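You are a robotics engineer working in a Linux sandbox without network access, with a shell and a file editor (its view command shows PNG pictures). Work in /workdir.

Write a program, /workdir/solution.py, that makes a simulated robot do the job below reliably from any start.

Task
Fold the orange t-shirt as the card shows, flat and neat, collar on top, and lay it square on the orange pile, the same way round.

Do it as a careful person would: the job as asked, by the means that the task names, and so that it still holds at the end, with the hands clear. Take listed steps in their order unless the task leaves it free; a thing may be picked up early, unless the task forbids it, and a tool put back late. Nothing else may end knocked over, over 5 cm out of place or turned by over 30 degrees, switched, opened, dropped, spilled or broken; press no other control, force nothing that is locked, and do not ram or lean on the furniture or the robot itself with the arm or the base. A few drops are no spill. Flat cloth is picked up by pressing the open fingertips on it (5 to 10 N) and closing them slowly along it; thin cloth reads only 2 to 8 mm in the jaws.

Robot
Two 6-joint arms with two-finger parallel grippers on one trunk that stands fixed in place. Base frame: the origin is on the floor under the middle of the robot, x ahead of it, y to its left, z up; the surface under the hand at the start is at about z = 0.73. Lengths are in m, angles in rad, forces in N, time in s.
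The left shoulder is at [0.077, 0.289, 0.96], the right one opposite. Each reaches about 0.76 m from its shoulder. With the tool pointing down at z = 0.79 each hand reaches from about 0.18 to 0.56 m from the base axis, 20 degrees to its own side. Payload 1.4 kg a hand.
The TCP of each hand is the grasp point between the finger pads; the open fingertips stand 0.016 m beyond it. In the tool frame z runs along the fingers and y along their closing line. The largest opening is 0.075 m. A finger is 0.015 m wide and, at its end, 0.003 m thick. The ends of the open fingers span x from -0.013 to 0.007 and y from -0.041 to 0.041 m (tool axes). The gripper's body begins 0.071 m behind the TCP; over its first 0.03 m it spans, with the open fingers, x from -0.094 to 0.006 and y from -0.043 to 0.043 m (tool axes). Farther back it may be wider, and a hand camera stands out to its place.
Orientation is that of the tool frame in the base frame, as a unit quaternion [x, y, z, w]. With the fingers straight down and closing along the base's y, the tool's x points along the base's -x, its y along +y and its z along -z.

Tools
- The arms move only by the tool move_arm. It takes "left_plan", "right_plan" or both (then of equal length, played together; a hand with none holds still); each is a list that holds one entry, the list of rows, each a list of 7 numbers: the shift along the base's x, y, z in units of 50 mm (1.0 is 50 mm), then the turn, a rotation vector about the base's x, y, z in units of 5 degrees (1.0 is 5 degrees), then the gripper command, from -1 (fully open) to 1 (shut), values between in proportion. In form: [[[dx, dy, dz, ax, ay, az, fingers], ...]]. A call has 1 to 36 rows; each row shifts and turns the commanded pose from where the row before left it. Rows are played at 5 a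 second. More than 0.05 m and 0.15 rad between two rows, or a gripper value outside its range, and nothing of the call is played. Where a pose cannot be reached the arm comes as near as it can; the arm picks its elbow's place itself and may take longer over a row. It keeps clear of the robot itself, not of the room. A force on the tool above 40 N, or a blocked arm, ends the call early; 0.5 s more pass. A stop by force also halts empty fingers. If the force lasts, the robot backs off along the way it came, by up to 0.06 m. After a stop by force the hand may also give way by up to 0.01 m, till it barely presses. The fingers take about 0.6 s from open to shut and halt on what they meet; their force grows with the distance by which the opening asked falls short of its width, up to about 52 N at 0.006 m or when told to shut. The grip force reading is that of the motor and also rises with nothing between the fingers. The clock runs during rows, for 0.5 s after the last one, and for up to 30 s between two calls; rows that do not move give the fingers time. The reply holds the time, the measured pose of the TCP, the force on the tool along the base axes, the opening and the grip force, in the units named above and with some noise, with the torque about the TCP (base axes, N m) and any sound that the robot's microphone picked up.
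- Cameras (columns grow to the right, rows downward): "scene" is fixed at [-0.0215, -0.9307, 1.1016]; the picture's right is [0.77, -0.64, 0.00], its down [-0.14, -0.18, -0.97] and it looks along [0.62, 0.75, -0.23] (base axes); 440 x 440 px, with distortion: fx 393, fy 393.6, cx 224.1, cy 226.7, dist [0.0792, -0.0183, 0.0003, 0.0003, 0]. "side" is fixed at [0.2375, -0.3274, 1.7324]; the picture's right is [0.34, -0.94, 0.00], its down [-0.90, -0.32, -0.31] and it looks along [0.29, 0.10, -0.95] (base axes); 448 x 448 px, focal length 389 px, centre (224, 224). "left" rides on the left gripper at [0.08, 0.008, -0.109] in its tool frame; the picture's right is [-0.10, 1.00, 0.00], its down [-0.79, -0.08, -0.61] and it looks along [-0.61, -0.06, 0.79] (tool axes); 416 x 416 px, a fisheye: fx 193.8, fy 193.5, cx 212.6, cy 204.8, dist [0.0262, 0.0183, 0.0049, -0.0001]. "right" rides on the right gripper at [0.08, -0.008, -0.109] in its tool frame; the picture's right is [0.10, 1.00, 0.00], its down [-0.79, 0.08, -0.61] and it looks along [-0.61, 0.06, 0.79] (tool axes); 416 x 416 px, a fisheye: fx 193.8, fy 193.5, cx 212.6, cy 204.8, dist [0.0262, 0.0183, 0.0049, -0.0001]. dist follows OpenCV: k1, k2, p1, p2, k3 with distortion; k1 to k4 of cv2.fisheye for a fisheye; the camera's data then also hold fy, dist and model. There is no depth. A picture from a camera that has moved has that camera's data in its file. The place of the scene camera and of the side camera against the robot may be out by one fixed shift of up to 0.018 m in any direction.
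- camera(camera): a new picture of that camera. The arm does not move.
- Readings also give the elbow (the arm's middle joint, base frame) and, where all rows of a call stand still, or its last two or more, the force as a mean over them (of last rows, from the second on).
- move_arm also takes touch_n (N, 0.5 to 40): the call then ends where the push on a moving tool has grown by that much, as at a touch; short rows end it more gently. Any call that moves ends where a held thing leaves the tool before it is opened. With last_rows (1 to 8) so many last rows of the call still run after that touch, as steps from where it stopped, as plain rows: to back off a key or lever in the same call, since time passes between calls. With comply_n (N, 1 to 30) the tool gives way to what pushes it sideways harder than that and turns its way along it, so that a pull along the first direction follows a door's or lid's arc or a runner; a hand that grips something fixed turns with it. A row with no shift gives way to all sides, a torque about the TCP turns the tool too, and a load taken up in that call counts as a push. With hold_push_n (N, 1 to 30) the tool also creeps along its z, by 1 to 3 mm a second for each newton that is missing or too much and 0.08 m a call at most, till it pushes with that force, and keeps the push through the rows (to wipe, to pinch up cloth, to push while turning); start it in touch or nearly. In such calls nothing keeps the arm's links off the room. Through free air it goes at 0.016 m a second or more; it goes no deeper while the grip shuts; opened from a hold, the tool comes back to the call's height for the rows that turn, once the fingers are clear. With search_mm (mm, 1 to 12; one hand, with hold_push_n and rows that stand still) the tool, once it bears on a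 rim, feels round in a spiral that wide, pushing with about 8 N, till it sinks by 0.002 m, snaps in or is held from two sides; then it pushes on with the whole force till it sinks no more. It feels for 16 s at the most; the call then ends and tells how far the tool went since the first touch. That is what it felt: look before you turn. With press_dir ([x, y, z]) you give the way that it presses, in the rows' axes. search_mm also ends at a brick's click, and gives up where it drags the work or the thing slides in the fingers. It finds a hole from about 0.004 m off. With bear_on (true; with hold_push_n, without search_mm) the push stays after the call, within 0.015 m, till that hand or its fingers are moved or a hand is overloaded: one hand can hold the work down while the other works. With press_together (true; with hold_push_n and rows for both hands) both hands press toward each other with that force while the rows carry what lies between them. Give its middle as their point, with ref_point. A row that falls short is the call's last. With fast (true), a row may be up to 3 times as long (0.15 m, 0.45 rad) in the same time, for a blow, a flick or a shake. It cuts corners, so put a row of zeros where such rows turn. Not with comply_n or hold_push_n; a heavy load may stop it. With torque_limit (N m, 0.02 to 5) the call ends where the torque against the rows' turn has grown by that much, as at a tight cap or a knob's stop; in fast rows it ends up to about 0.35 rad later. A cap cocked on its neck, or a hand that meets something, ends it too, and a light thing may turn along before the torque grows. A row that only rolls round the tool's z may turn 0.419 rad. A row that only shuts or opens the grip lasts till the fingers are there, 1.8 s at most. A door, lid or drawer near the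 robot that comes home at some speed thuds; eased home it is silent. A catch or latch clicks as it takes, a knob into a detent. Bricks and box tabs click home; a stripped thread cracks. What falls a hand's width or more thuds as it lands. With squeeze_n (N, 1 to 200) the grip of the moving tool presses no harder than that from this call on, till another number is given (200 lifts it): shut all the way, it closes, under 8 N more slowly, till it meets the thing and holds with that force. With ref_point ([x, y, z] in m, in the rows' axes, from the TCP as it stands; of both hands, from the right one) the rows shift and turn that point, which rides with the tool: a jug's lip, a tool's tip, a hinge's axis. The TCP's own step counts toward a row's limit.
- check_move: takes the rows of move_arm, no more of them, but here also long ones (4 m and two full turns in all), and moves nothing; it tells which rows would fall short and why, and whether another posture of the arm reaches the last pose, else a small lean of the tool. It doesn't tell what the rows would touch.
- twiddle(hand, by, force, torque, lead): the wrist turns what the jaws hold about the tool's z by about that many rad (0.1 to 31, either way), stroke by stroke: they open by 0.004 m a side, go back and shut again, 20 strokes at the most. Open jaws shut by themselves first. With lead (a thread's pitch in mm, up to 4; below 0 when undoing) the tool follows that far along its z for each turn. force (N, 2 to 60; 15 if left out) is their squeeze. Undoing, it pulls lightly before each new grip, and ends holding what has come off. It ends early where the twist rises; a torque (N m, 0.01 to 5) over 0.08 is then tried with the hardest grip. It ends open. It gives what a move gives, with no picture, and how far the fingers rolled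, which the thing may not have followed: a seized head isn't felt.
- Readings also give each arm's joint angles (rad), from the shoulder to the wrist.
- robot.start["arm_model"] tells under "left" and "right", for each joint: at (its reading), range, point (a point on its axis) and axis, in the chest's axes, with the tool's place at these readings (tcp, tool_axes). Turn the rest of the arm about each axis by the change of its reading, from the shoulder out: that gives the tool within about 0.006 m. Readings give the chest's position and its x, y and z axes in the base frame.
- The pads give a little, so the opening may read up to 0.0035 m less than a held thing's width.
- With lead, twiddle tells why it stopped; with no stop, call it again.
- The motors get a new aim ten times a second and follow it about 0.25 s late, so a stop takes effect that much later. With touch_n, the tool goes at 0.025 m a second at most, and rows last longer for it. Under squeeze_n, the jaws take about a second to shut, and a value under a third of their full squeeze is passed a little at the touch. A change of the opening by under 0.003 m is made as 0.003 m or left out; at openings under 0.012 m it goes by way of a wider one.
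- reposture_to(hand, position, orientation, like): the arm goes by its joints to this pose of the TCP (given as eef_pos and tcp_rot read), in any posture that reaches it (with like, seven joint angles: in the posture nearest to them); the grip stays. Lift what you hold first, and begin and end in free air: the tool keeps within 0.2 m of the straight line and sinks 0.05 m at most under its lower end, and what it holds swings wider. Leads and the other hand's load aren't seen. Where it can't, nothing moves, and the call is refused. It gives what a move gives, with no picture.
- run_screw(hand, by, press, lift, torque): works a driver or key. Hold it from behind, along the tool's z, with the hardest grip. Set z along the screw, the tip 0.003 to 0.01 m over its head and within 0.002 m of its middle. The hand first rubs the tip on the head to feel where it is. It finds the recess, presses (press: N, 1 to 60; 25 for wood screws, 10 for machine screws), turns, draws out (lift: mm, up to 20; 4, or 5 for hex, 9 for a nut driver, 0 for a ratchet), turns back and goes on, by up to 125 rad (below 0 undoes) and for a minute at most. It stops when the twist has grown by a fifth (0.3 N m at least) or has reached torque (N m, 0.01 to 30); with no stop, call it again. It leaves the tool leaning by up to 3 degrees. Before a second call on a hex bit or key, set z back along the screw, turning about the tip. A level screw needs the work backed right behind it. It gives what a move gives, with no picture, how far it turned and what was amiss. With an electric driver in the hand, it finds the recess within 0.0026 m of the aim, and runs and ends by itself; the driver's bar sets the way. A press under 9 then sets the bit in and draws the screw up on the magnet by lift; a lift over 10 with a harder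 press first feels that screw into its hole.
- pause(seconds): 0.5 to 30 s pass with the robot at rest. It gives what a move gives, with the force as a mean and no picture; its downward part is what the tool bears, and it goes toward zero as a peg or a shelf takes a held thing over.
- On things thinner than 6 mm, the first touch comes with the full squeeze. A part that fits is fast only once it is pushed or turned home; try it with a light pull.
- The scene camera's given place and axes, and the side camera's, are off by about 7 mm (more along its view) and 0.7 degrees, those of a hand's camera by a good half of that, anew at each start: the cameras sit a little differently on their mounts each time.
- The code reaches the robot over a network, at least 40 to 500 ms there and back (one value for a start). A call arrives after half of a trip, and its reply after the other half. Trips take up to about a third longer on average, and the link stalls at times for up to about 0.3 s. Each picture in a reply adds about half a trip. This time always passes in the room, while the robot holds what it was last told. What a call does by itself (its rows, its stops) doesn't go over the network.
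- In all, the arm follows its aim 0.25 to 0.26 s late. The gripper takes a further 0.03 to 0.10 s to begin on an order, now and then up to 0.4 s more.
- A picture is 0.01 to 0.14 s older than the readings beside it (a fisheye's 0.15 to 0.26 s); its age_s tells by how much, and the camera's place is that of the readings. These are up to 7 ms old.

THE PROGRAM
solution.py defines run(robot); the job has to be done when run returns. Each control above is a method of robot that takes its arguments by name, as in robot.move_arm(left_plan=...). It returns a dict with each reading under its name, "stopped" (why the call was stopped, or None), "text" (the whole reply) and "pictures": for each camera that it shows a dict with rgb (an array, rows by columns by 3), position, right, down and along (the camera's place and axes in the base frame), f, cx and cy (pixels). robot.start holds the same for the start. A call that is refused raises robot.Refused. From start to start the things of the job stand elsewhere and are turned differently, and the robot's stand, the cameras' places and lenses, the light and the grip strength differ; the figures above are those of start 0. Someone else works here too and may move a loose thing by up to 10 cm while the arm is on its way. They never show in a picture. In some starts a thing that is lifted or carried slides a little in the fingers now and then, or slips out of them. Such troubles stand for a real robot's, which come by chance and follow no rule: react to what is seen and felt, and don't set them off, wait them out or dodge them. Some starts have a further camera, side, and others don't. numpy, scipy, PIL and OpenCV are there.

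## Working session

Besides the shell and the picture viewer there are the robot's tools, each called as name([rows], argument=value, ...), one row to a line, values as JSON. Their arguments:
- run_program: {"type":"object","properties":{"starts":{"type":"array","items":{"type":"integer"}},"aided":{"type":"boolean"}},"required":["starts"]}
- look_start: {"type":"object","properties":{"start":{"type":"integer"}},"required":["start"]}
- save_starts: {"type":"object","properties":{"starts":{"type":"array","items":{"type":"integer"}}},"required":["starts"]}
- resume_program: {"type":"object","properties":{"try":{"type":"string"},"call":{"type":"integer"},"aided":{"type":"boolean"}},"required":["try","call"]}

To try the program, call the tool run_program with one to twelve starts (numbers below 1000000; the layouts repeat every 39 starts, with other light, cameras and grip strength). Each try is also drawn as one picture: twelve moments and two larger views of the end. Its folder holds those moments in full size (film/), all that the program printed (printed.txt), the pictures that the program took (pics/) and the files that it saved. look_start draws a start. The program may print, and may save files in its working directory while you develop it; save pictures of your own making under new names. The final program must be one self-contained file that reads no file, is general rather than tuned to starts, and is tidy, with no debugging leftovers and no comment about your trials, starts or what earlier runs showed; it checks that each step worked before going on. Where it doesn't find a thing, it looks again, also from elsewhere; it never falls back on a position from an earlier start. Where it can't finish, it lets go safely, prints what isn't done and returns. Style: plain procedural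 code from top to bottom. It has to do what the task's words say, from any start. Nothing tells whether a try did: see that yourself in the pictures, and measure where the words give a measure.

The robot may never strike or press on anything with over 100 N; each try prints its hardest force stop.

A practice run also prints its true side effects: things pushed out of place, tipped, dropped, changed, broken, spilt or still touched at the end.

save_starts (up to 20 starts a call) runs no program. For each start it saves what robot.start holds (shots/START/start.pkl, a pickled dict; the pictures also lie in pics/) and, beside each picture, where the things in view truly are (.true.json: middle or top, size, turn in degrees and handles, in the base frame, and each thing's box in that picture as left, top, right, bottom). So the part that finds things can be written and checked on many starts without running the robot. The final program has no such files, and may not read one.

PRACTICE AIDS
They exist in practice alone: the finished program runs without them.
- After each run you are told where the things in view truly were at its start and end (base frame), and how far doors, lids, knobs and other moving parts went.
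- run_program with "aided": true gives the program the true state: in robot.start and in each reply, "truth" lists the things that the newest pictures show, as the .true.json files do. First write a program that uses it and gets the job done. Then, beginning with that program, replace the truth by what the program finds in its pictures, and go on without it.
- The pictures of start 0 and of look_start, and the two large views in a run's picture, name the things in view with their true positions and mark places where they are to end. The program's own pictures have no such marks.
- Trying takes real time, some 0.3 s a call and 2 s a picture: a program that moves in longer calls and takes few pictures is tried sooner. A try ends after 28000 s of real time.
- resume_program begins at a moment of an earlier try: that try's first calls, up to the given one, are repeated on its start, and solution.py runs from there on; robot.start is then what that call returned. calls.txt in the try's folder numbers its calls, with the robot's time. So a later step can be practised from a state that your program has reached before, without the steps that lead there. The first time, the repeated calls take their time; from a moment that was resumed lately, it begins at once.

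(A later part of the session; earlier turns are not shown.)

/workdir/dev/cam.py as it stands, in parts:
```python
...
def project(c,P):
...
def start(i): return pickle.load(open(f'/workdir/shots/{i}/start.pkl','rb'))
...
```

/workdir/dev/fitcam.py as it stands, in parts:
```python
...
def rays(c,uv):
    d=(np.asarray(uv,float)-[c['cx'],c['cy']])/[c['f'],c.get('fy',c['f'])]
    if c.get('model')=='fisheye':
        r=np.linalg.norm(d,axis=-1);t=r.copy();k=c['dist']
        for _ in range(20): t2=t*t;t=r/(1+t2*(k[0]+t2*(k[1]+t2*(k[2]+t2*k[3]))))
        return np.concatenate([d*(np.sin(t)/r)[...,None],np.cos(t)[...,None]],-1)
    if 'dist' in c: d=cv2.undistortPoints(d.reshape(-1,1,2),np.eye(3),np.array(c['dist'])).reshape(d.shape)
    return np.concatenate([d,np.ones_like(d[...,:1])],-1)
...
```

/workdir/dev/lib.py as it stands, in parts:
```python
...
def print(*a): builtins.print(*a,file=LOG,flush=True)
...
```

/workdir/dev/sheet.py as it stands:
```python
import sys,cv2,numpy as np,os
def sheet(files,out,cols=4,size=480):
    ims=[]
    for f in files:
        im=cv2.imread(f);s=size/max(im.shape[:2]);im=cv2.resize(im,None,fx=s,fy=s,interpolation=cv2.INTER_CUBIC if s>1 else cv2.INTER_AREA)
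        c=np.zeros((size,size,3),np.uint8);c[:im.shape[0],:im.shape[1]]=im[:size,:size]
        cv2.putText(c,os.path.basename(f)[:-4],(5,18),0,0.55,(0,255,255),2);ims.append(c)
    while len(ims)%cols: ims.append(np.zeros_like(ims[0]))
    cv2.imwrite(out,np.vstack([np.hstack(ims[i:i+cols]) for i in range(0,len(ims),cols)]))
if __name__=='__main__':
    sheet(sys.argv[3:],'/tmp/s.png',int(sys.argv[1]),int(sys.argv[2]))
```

View /tmp/s1.png

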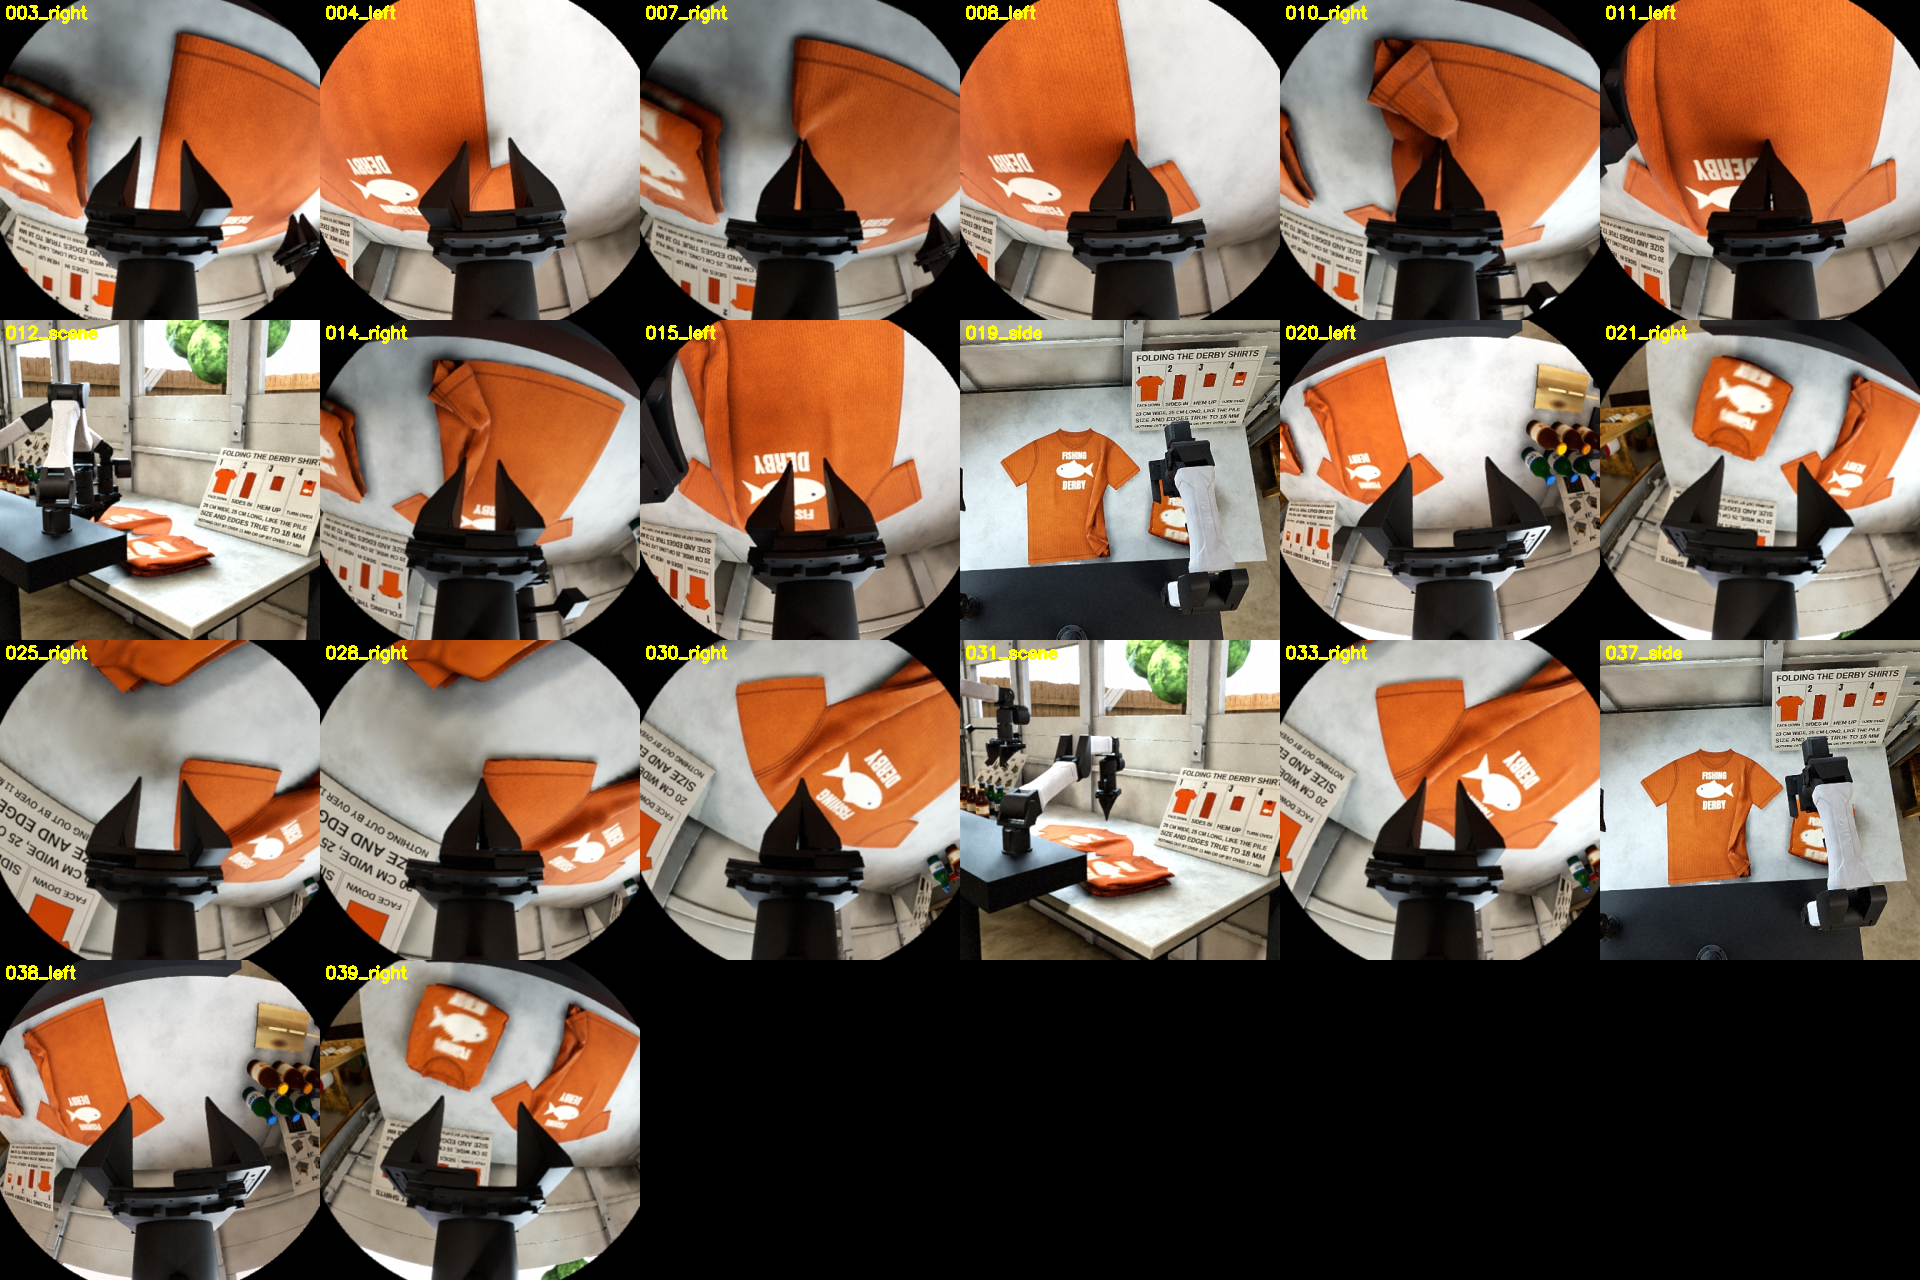

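View /tmp/s2.png

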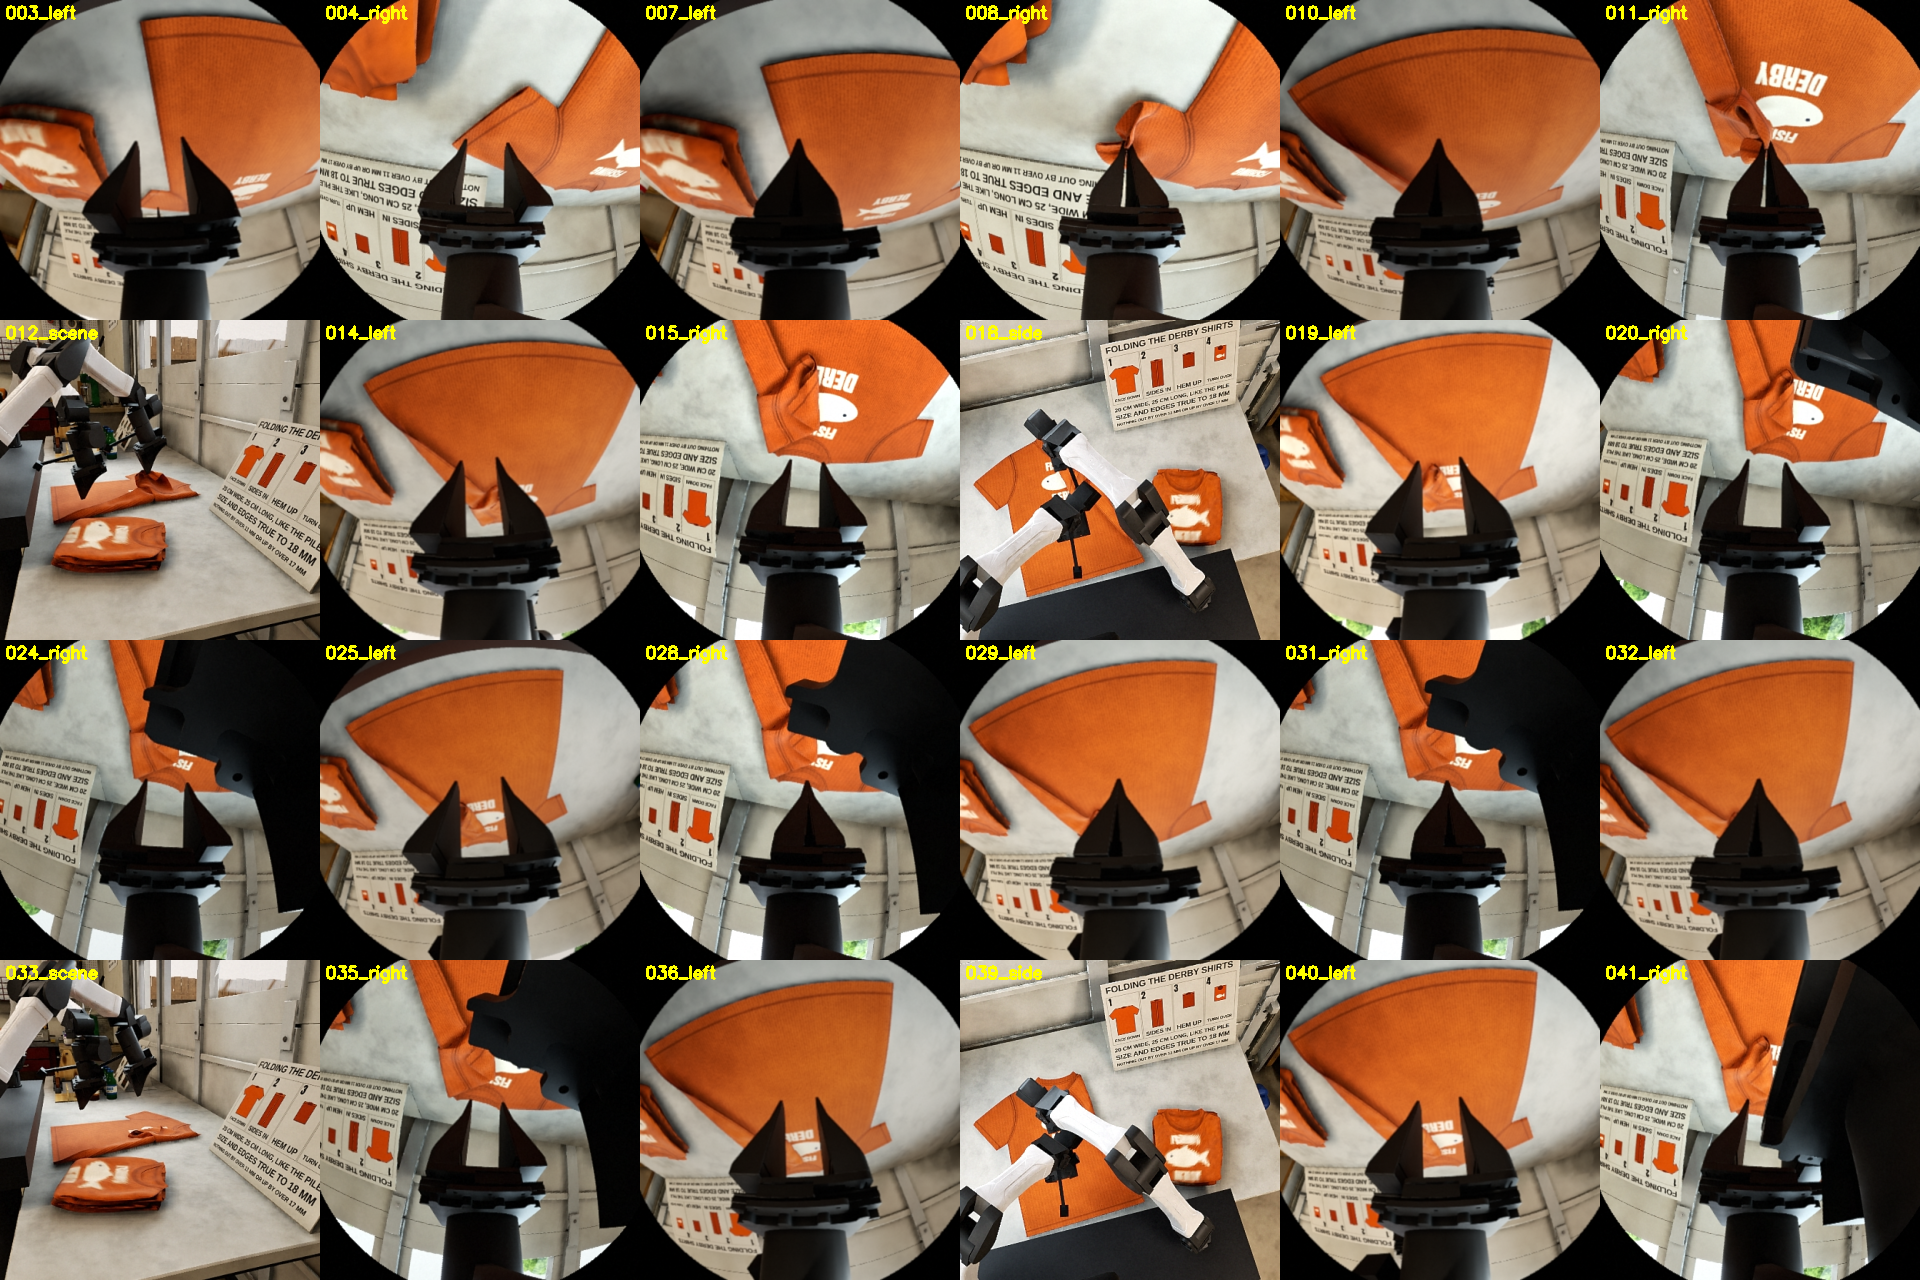

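```bash
cd /workdir/runs; python3 ../dev/sheet.py 5 380 $(ls 006_start82/pics/*.png 006_start121/pics/*.png| grep -v /000 | grep -v -e _left) ; cp /tmp/s.png /tmp/s1.png; python3 ../dev/sheet.py 6 320 $(ls 006_start160/pics/*.png | grep -v -e /000 -e scene); cp /tmp/s.png /tmp/s2.png; cut -c1-250 006_start121/log.txt
```

```text
move       t=3.0 wall=4 l [0.6068 0.1796 0.7772] F[-0.7, 0.1, 0.8] w0.0399 r [ 0.6089 -0.1794  0.7772] F[1.7, -0.4, 1.8] w0.0399 
move       t=4.1 wall=6 l [0.6072 0.1783 0.7557] F[-3.8, 0.0, 2.1] w0.0399 r [ 0.6074 -0.1781  0.7571] F[-3.8, -0.4, 0.8] w0.0399 
   truth [[0.174, 0.182, 0.732], [0.174, -0.182, 0.733], [0.561, -0.275, 0.733], [0.561, 0.274, 0.733]] neck [0.658, 0.0, 0.732] top 0.737 open 1.0
pinch      t=10.1 wall=70 l [0.6341 0.1643 0.7483] F[-6.8, 2.3, 7.9] w0.0027 r [ 0.6342 -0.1653  0.7482] F[-8.8, -2.5, 7.5] w0.0020 
   truth [[0.22, 0.181, 0.732], [0.22, -0.184, 0.732], [0.616, -0.263, 0.734], [0.614, 0.264, 0.733]] neck [0.697, -0.001, 0.732] top 0.746 open 1.0
move       t=14.9 wall=138 l [0.6736 0.1971 1.1716] F[-6.4, 1.1, -3.8] w0.0024 r [ 0.6728 -0.136   1.1742] F[-7.1, -3.3, -4.1] w0.0017 
   truth [[0.649, 0.203, 0.741], [0.642, -0.152, 0.746], [0.696, -0.196, 1.103], [0.721, 0.238, 1.096]] neck [0.738, 0.03, 1.145] top 1.179 open 0.19
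move       t=19.8 wall=189 l [0.2764 0.2004 0.7718] F[-0.1, 0.5, 0.7] w0.0024 r [ 0.2752 -0.1393  0.7715] F[0.3, 1.5, 1.9] w0.0017 
   truth [[0.662, 0.207, 0.732], [0.66, -0.151, 0.735], [0.286, -0.239, 0.748], [0.332, 0.261, 0.757]] neck [0.318, 0.027, 0.743] top 0.778 open 0.87
move       t=22.3 wall=212 l [0.2709 0.203  0.8419] F[0.3, 0.8, -1.4] w0.0303 r [ 0.2699 -0.1432  0.8387] F[-0.2, -0.7, -1.2] w0.0298 
move       t=23.4 wall=213 l [0.2756 0.2013 0.9182] F[0.2, 0.6, 0.2] w0.0303 r [ 0.2742 -0.1407  0.9142] F[0.5, -0.8, -0.1] w0.0298 
move       t=25.9 wall=216 l [0.3211 0.299  1.0027] F[-0.4, -0.1, -2.3] w0.0750 r [ 0.3229 -0.3     1.0046] F[-1.3, 0.5, -3.0] w0.0750 
   truth [[0.657, 0.208, 0.732], [0.66, -0.152, 0.734], [0.28, -0.241, 0.738], [0.276, 0.284, 0.743]] neck [0.321, 0.017, 0.736] top 0.771 open 0.89
```

View /tmp/s1.png

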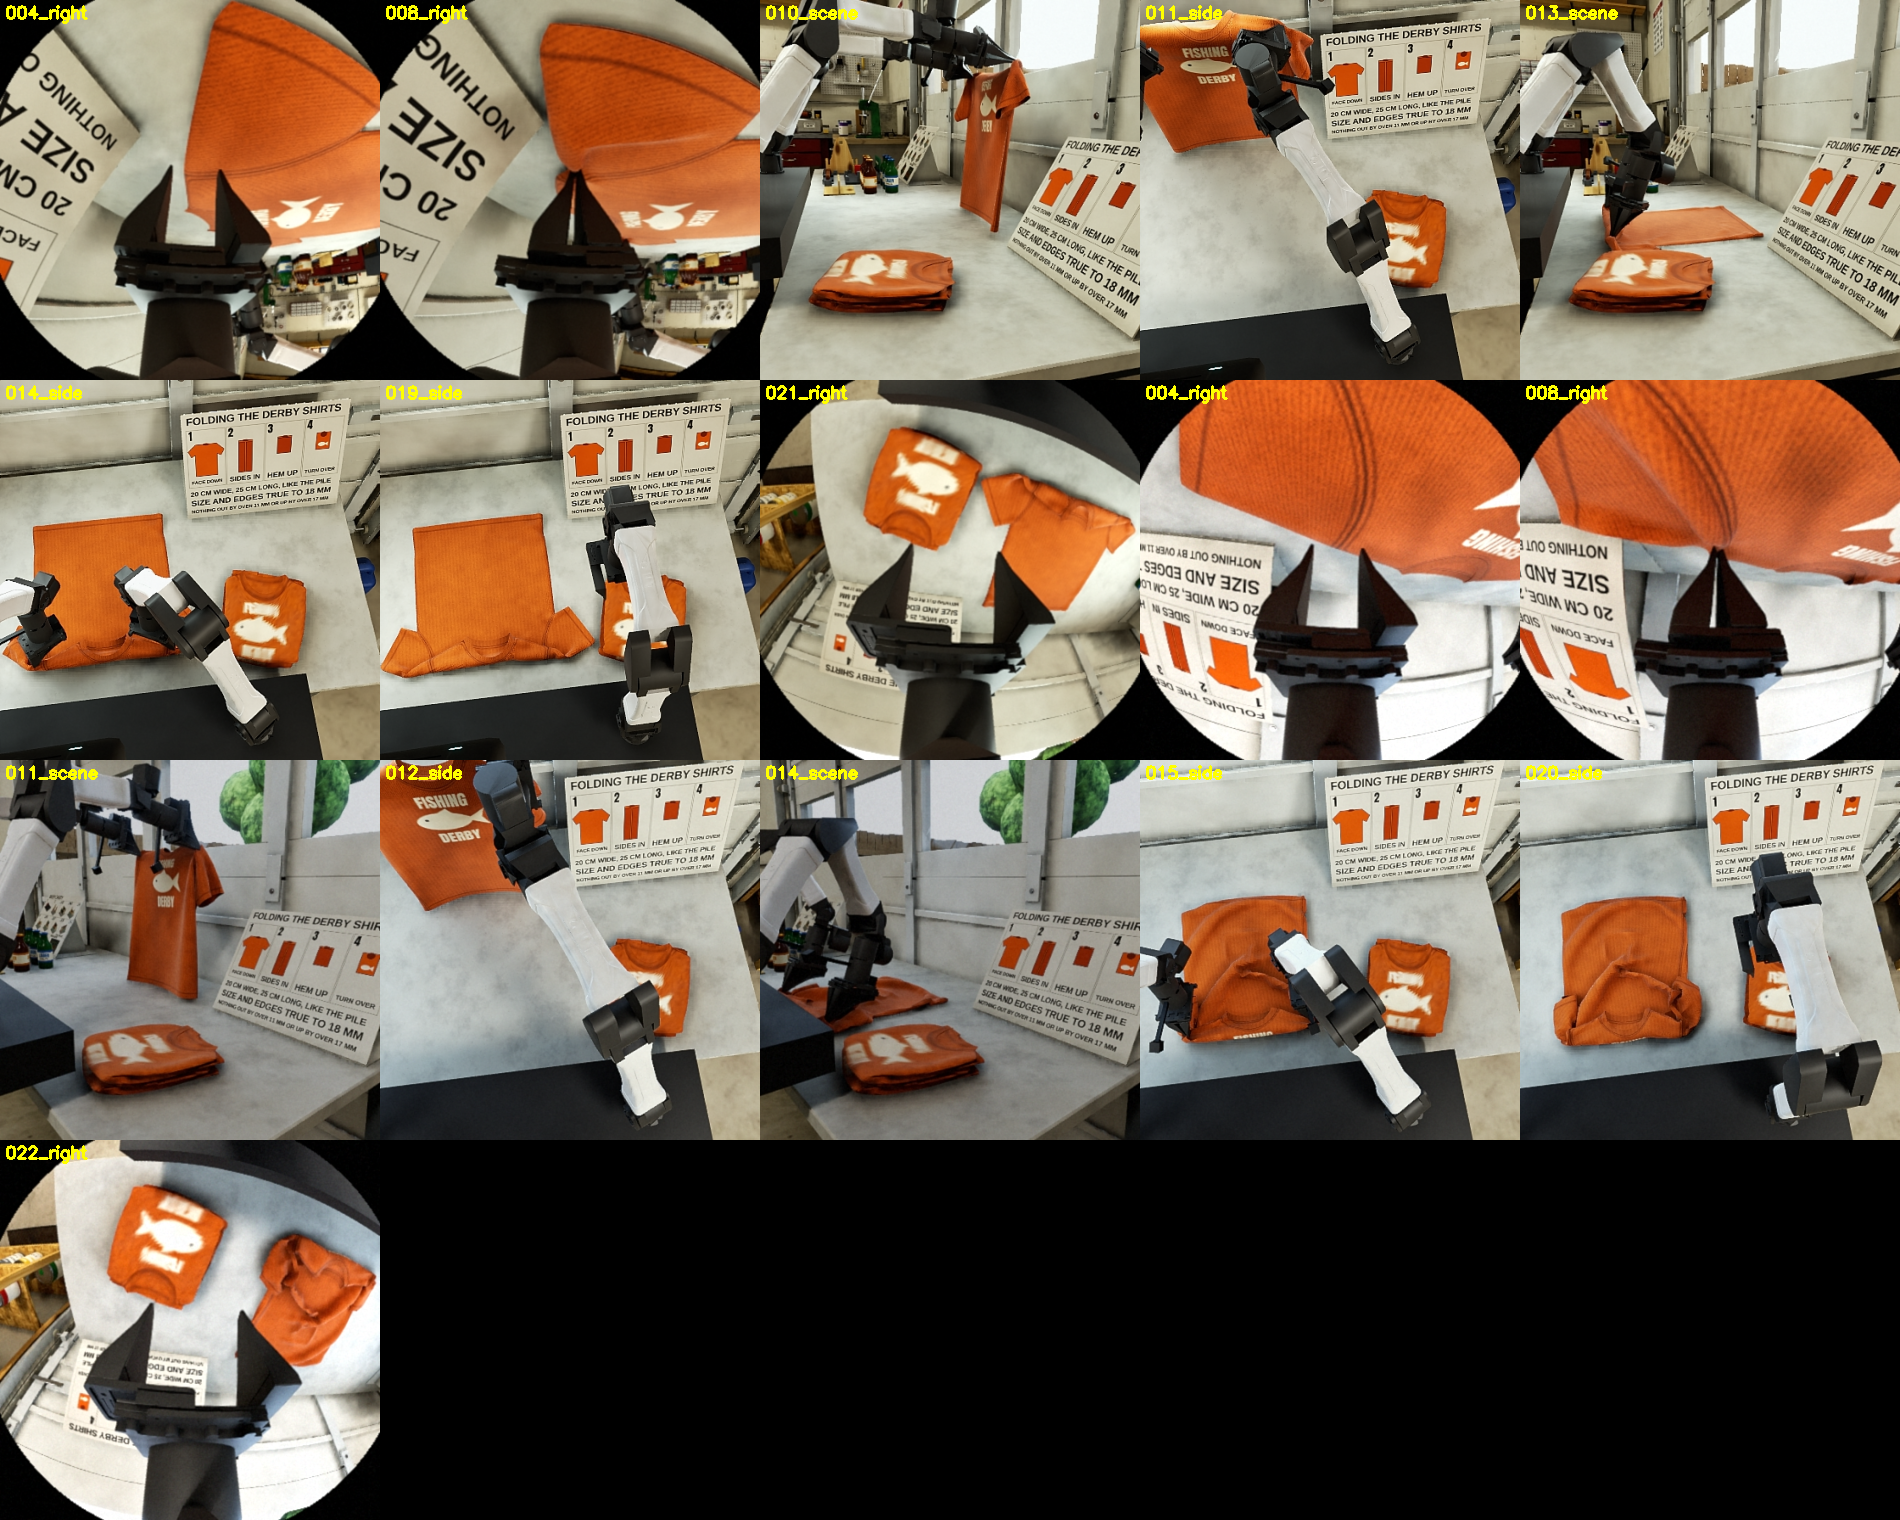

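View /tmp/s2.png

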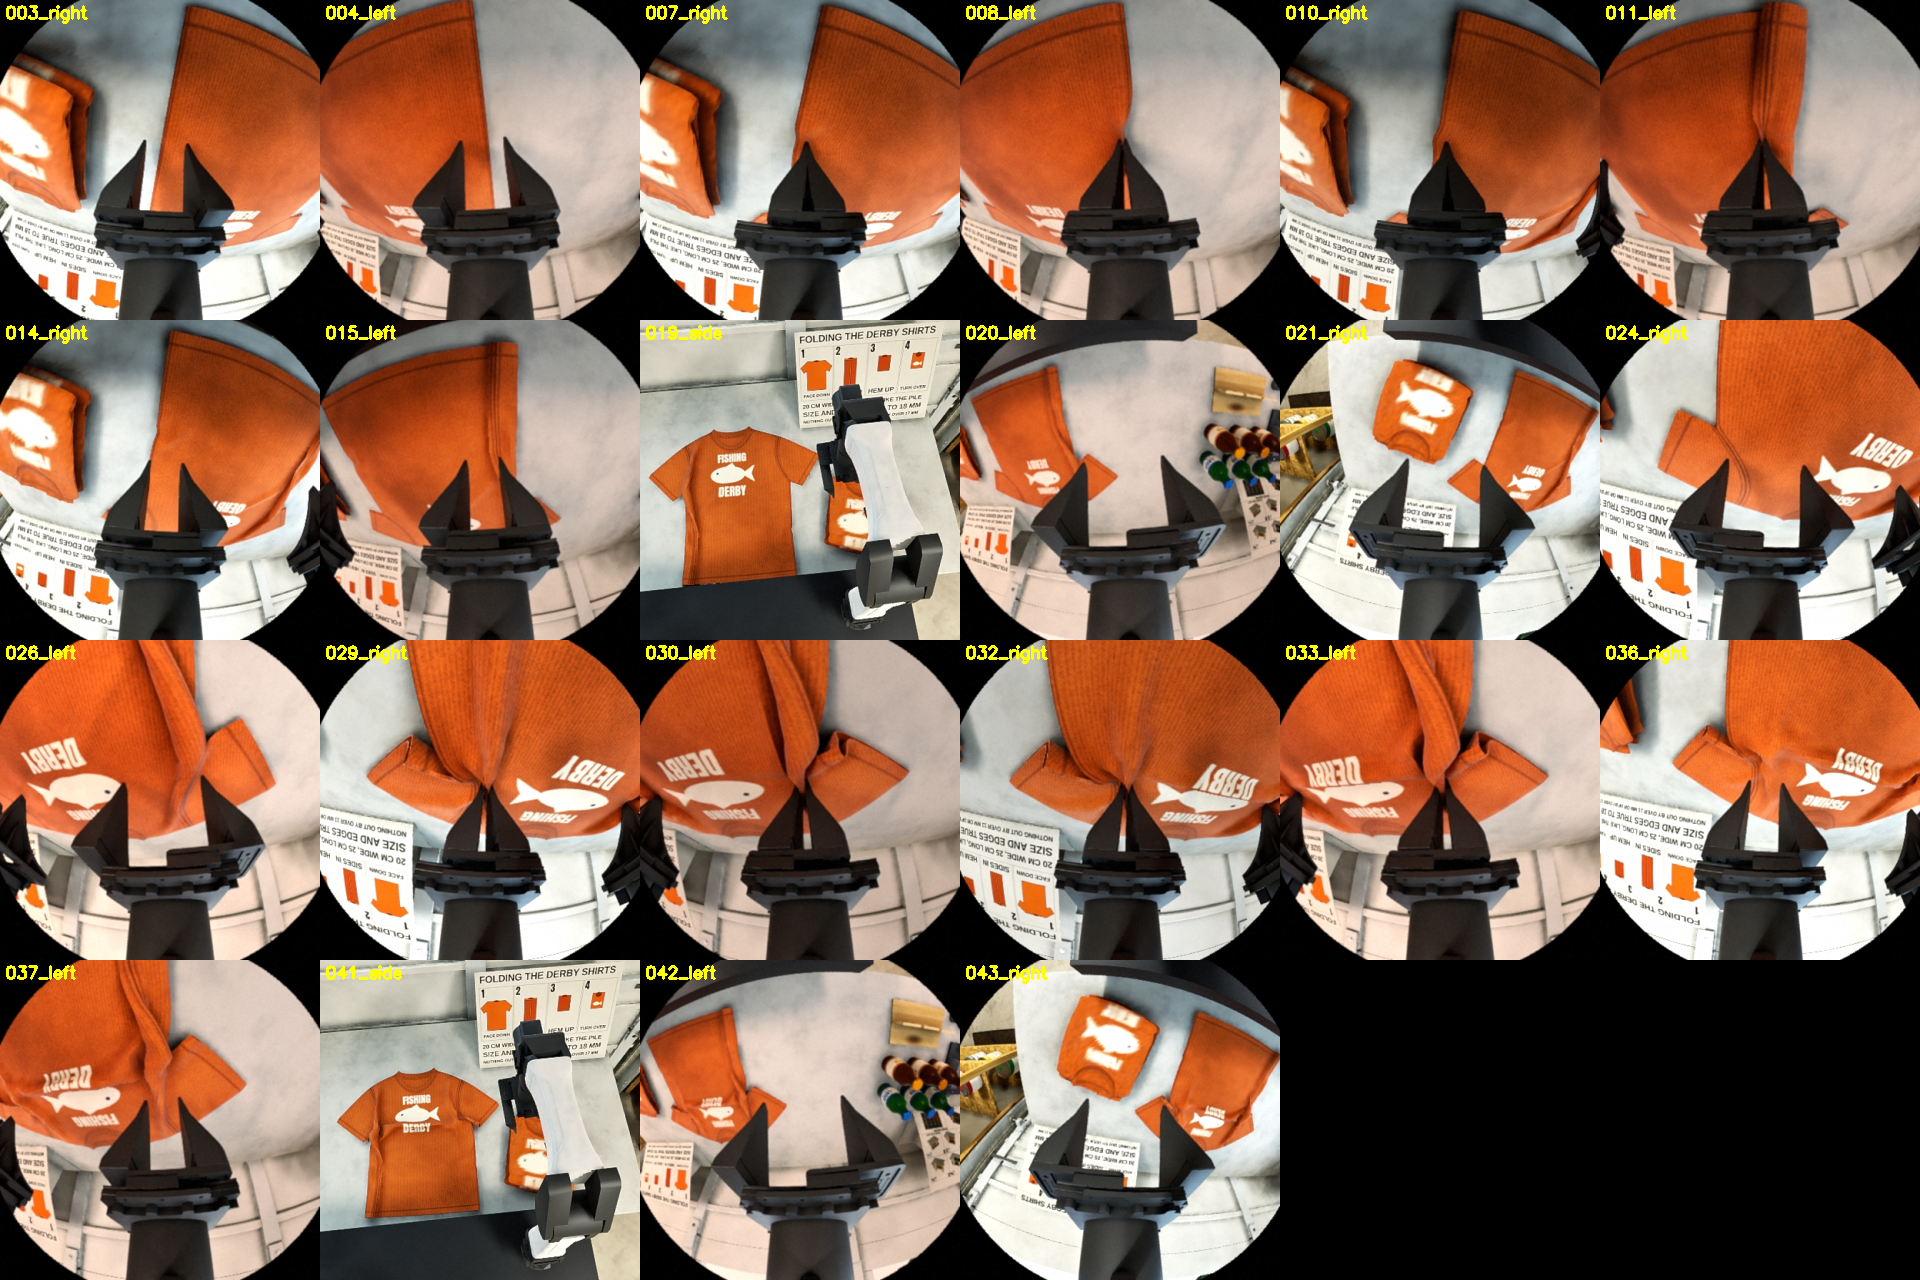

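```bash
cd /workdir
cd dev; cat > tips.py <<'EOF'
from fitcam import *
import sys
np.set_printoptions(precision=4,suppress=True)
crops=[]
for h in ('left','right'):
    T=[]
    for i in list(range(20))+list(range(39,59)):
        s=start(i);c=s['pictures'][h];Rt=Rot.from_quat(s[h+'_tcp_rot']).as_matrix()
        A=np.array([c['right'],c['down'],c['along']]).T;MR=Rt.T@A;Mt=Rt.T@(c['position']-s[h+'_eef_pos'])
        row=[]
        for sg in (-1,1):
            uv=project(c,s[h+'_eef_pos']+Rt@[0.007,sg*0.039,0.016]);u,v=np.round(uv).astype(int)
            w=cv2.resize(c['rgb'][v-20:v+20,u-20:u+20],None,fx=4,fy=4,interpolation=cv2.INTER_CUBIC)
            g=w.max(-1).astype(float);m=g<0.5*(np.percentile(g,3)+np.percentile(g,40))
            n,lab=cv2.connectedComponents(m.astype(np.uint8));k=np.bincount(lab[-1][lab[-1]>0]).argmax()
            vv,uu=np.nonzero(lab==k);top_=vv<=vv.min()+3
            tip=np.array([uu[top_].mean()+.5,vv.min()])/4+[u-20,v-20]
            d=MR@rays(c,tip[None])[0];row+=list(Mt+d*(0.016-Mt[2])/d[2])[:2]
            if i<6: cv2.circle(w,(int(uu[top_].mean()),int(vv.min())),2,(0,255,0),-1);cv2.circle(w,tuple(((uv-[u-20,v-20])*4).astype(int)),2,(0,0,255),-1);crops.append(w)
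        T.append(row)
    T=np.array(T);print(h,Mt,Rot.from_matrix(MR).as_rotvec(),'\n',np.median(T,0),T.std(0),'sep',np.median(T[:,3]-T[:,1]),(T[:,3]-T[:,1]).std())
cv2.imwrite('/tmp/s.png',np.vstack([np.hstack(crops[:12]),np.hstack(crops[12:])])[:,:,::-1])
EOF
python3 tips.py
```

```text
left [ 0.0788  0.0079 -0.1092] [-0.4948 -0.5463  1.6004] 
 [ 0.0062 -0.0397  0.0066  0.039 ] [0.0029 0.0029 0.0029 0.0027] sep 0.07866286928874332 0.002617056478905728
right [ 0.0803 -0.008  -0.1097] [-0.5344 -0.4857  1.4133] 
 [ 0.0055 -0.0395  0.0056  0.0392] [0.003  0.0024 0.0029 0.0026] sep 0.07866725095336052 0.0024373918450625223
```

View /tmp/s.png

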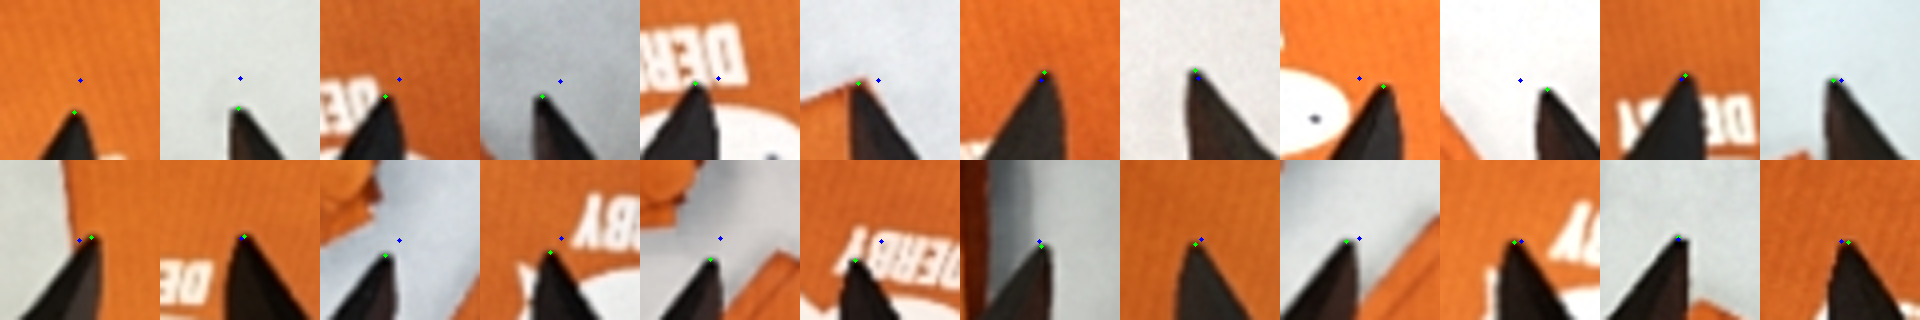

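```bash
cd /workdir; ls; ls dev; cat dev/lib.py
```

```text
dev
pics
runs
shots
solution.py
start0
cam.py
e1.py
e_cal.py
fitcam.py
fitjoint.py
fitjoint2.py
kin.py
lib.py
sheet.py
tips.py
import numpy as np, time, pickle
from scipy.spatial.transform import Rotation as Rot
HANDS=('left','right')
BASE={'left':np.array([0.06,0.3]),'right':np.array([0.06,-0.3])}
DOWN=Rot.from_quat([0,1,0,0])
np.set_printoptions(precision=4,suppress=True,linewidth=200)
class S: pass
import os,re,builtins
LOG=open('log.txt','w')
def print(*a): builtins.print(*a,file=LOG,flush=True)
def init(robot):
    S.robot=robot;S.r=robot.start;S.T0=time.time()
    S.grip={h:(-1 if S.r[h+'_grip_width']>0.07 else 1) for h in HANDS}
def pos(h): return np.array(S.r[h+'_eef_pos'])
def rot(h): return Rot.from_quat(S.r[h+'_tcp_rot'])
def tool(yaw=0,tilt=0,toward=0):
    a=np.radians(toward)
    return Rot.from_rotvec(np.radians(tilt)*np.array([np.sin(a),-np.cos(a),0]))*Rot.from_euler('z',yaw,degrees=True)*DOWN
def azim(h,p):
    d=np.asarray(p)[:2]-BASE[h];return np.degrees(np.arctan2(d[1],d[0]))
def show(tag):
    r=S.r
    notes=[l for l in r['text'].split('\n') if 'reach' in l]
    print('%-10s t=%.1f wall=%.0f'%(tag,r['time'],time.time()-S.T0),*['%s %s F%s w%.4f'%(h[0],pos(h),r[h+'_force'],r[h+'_grip_width']) for h in HANDS],r['stopped'] or '',*[n[:230] for n in notes])
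def move(paths,speed=0.2,rest=0,tag='move',**kw):
    """paths: hand -> list of (pos, rot, grip or None)"""
    rows={h:[] for h in paths};cur={h:(pos(h),rot(h),S.grip[h]) for h in paths}
    for k in range(len(next(iter(paths.values())))):
        st={}
        for h in paths:
            w=paths[h][k];p=np.array(w[0],float);R=w[1] if w[1] is not None else cur[h][1];g=w[2] if len(w)>2 else cur[h][2]
            st[h]=(p-cur[h][0],(R*cur[h][1].inv()).as_rotvec(),cur[h][2],g);cur[h]=(p,R,g)
        n=max(1,max(int(np.ceil(max(np.linalg.norm(s[0])/(0.2*speed),np.linalg.norm(s[1])/0.14))) for s in st.values()))
        for h,s in st.items():
            rows[h]+=[[*(s[0]/n/0.05),*(np.degrees(s[1])/n/5),float(s[2]+(s[3]-s[2])*(i+1)/n)] for i in range(n)]
    for h in paths: S.grip[h]=cur[h][2];rows[h]+=[[0]*6+[S.grip[h]]]*rest
    n=len(next(iter(rows.values())))
    for i in range(0,n,36):
        S.r=S.robot.move_arm(**{h+'_plan':[[[float(v) for v in r] for r in rows[h][i:i+36]]] for h in rows},**kw)
        show(tag)
        if S.r['stopped']: break
    return S.r
def snap(*cams):
    out=[]
    for c in cams:
        r=S.robot.camera(camera=c);out.append(r)
        for t in r.get('truth',[]):
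            if t['name']=='orange t-shirt' and c==cams[-1]: print('   truth',t['own_corners'],'neck',t['neck'],'top',t['top_z'],'open',t['lies_open'])
    return out

def g_of(w): return float(1-2*w/0.075)
def pinch(hs,w,force=7,wait=6,n=8,**kw):
    g=g_of(w)
    pl=[[[0,0,0,0,0,0,float(v)] for v in [g]*wait+list(np.linspace(g,1,n+1)[1:])+[1]]]
    S.r=S.robot.move_arm(**{h+'_plan':pl for h in hs},hold_push_n=force,**kw)
    for h in hs:S.grip[h]=1
    show('pinch')
def park():
    move({h:[(pos(h)+[0,0,0.08],None)] for h in HANDS if pos(h)[2]<0.88} or {'left':[(pos('left'),None)]})
    move({h:[((0.33,s*0.3,1.0),tool(),-1)] for h,s in zip(HANDS,(1,-1))},speed=0.25)
```

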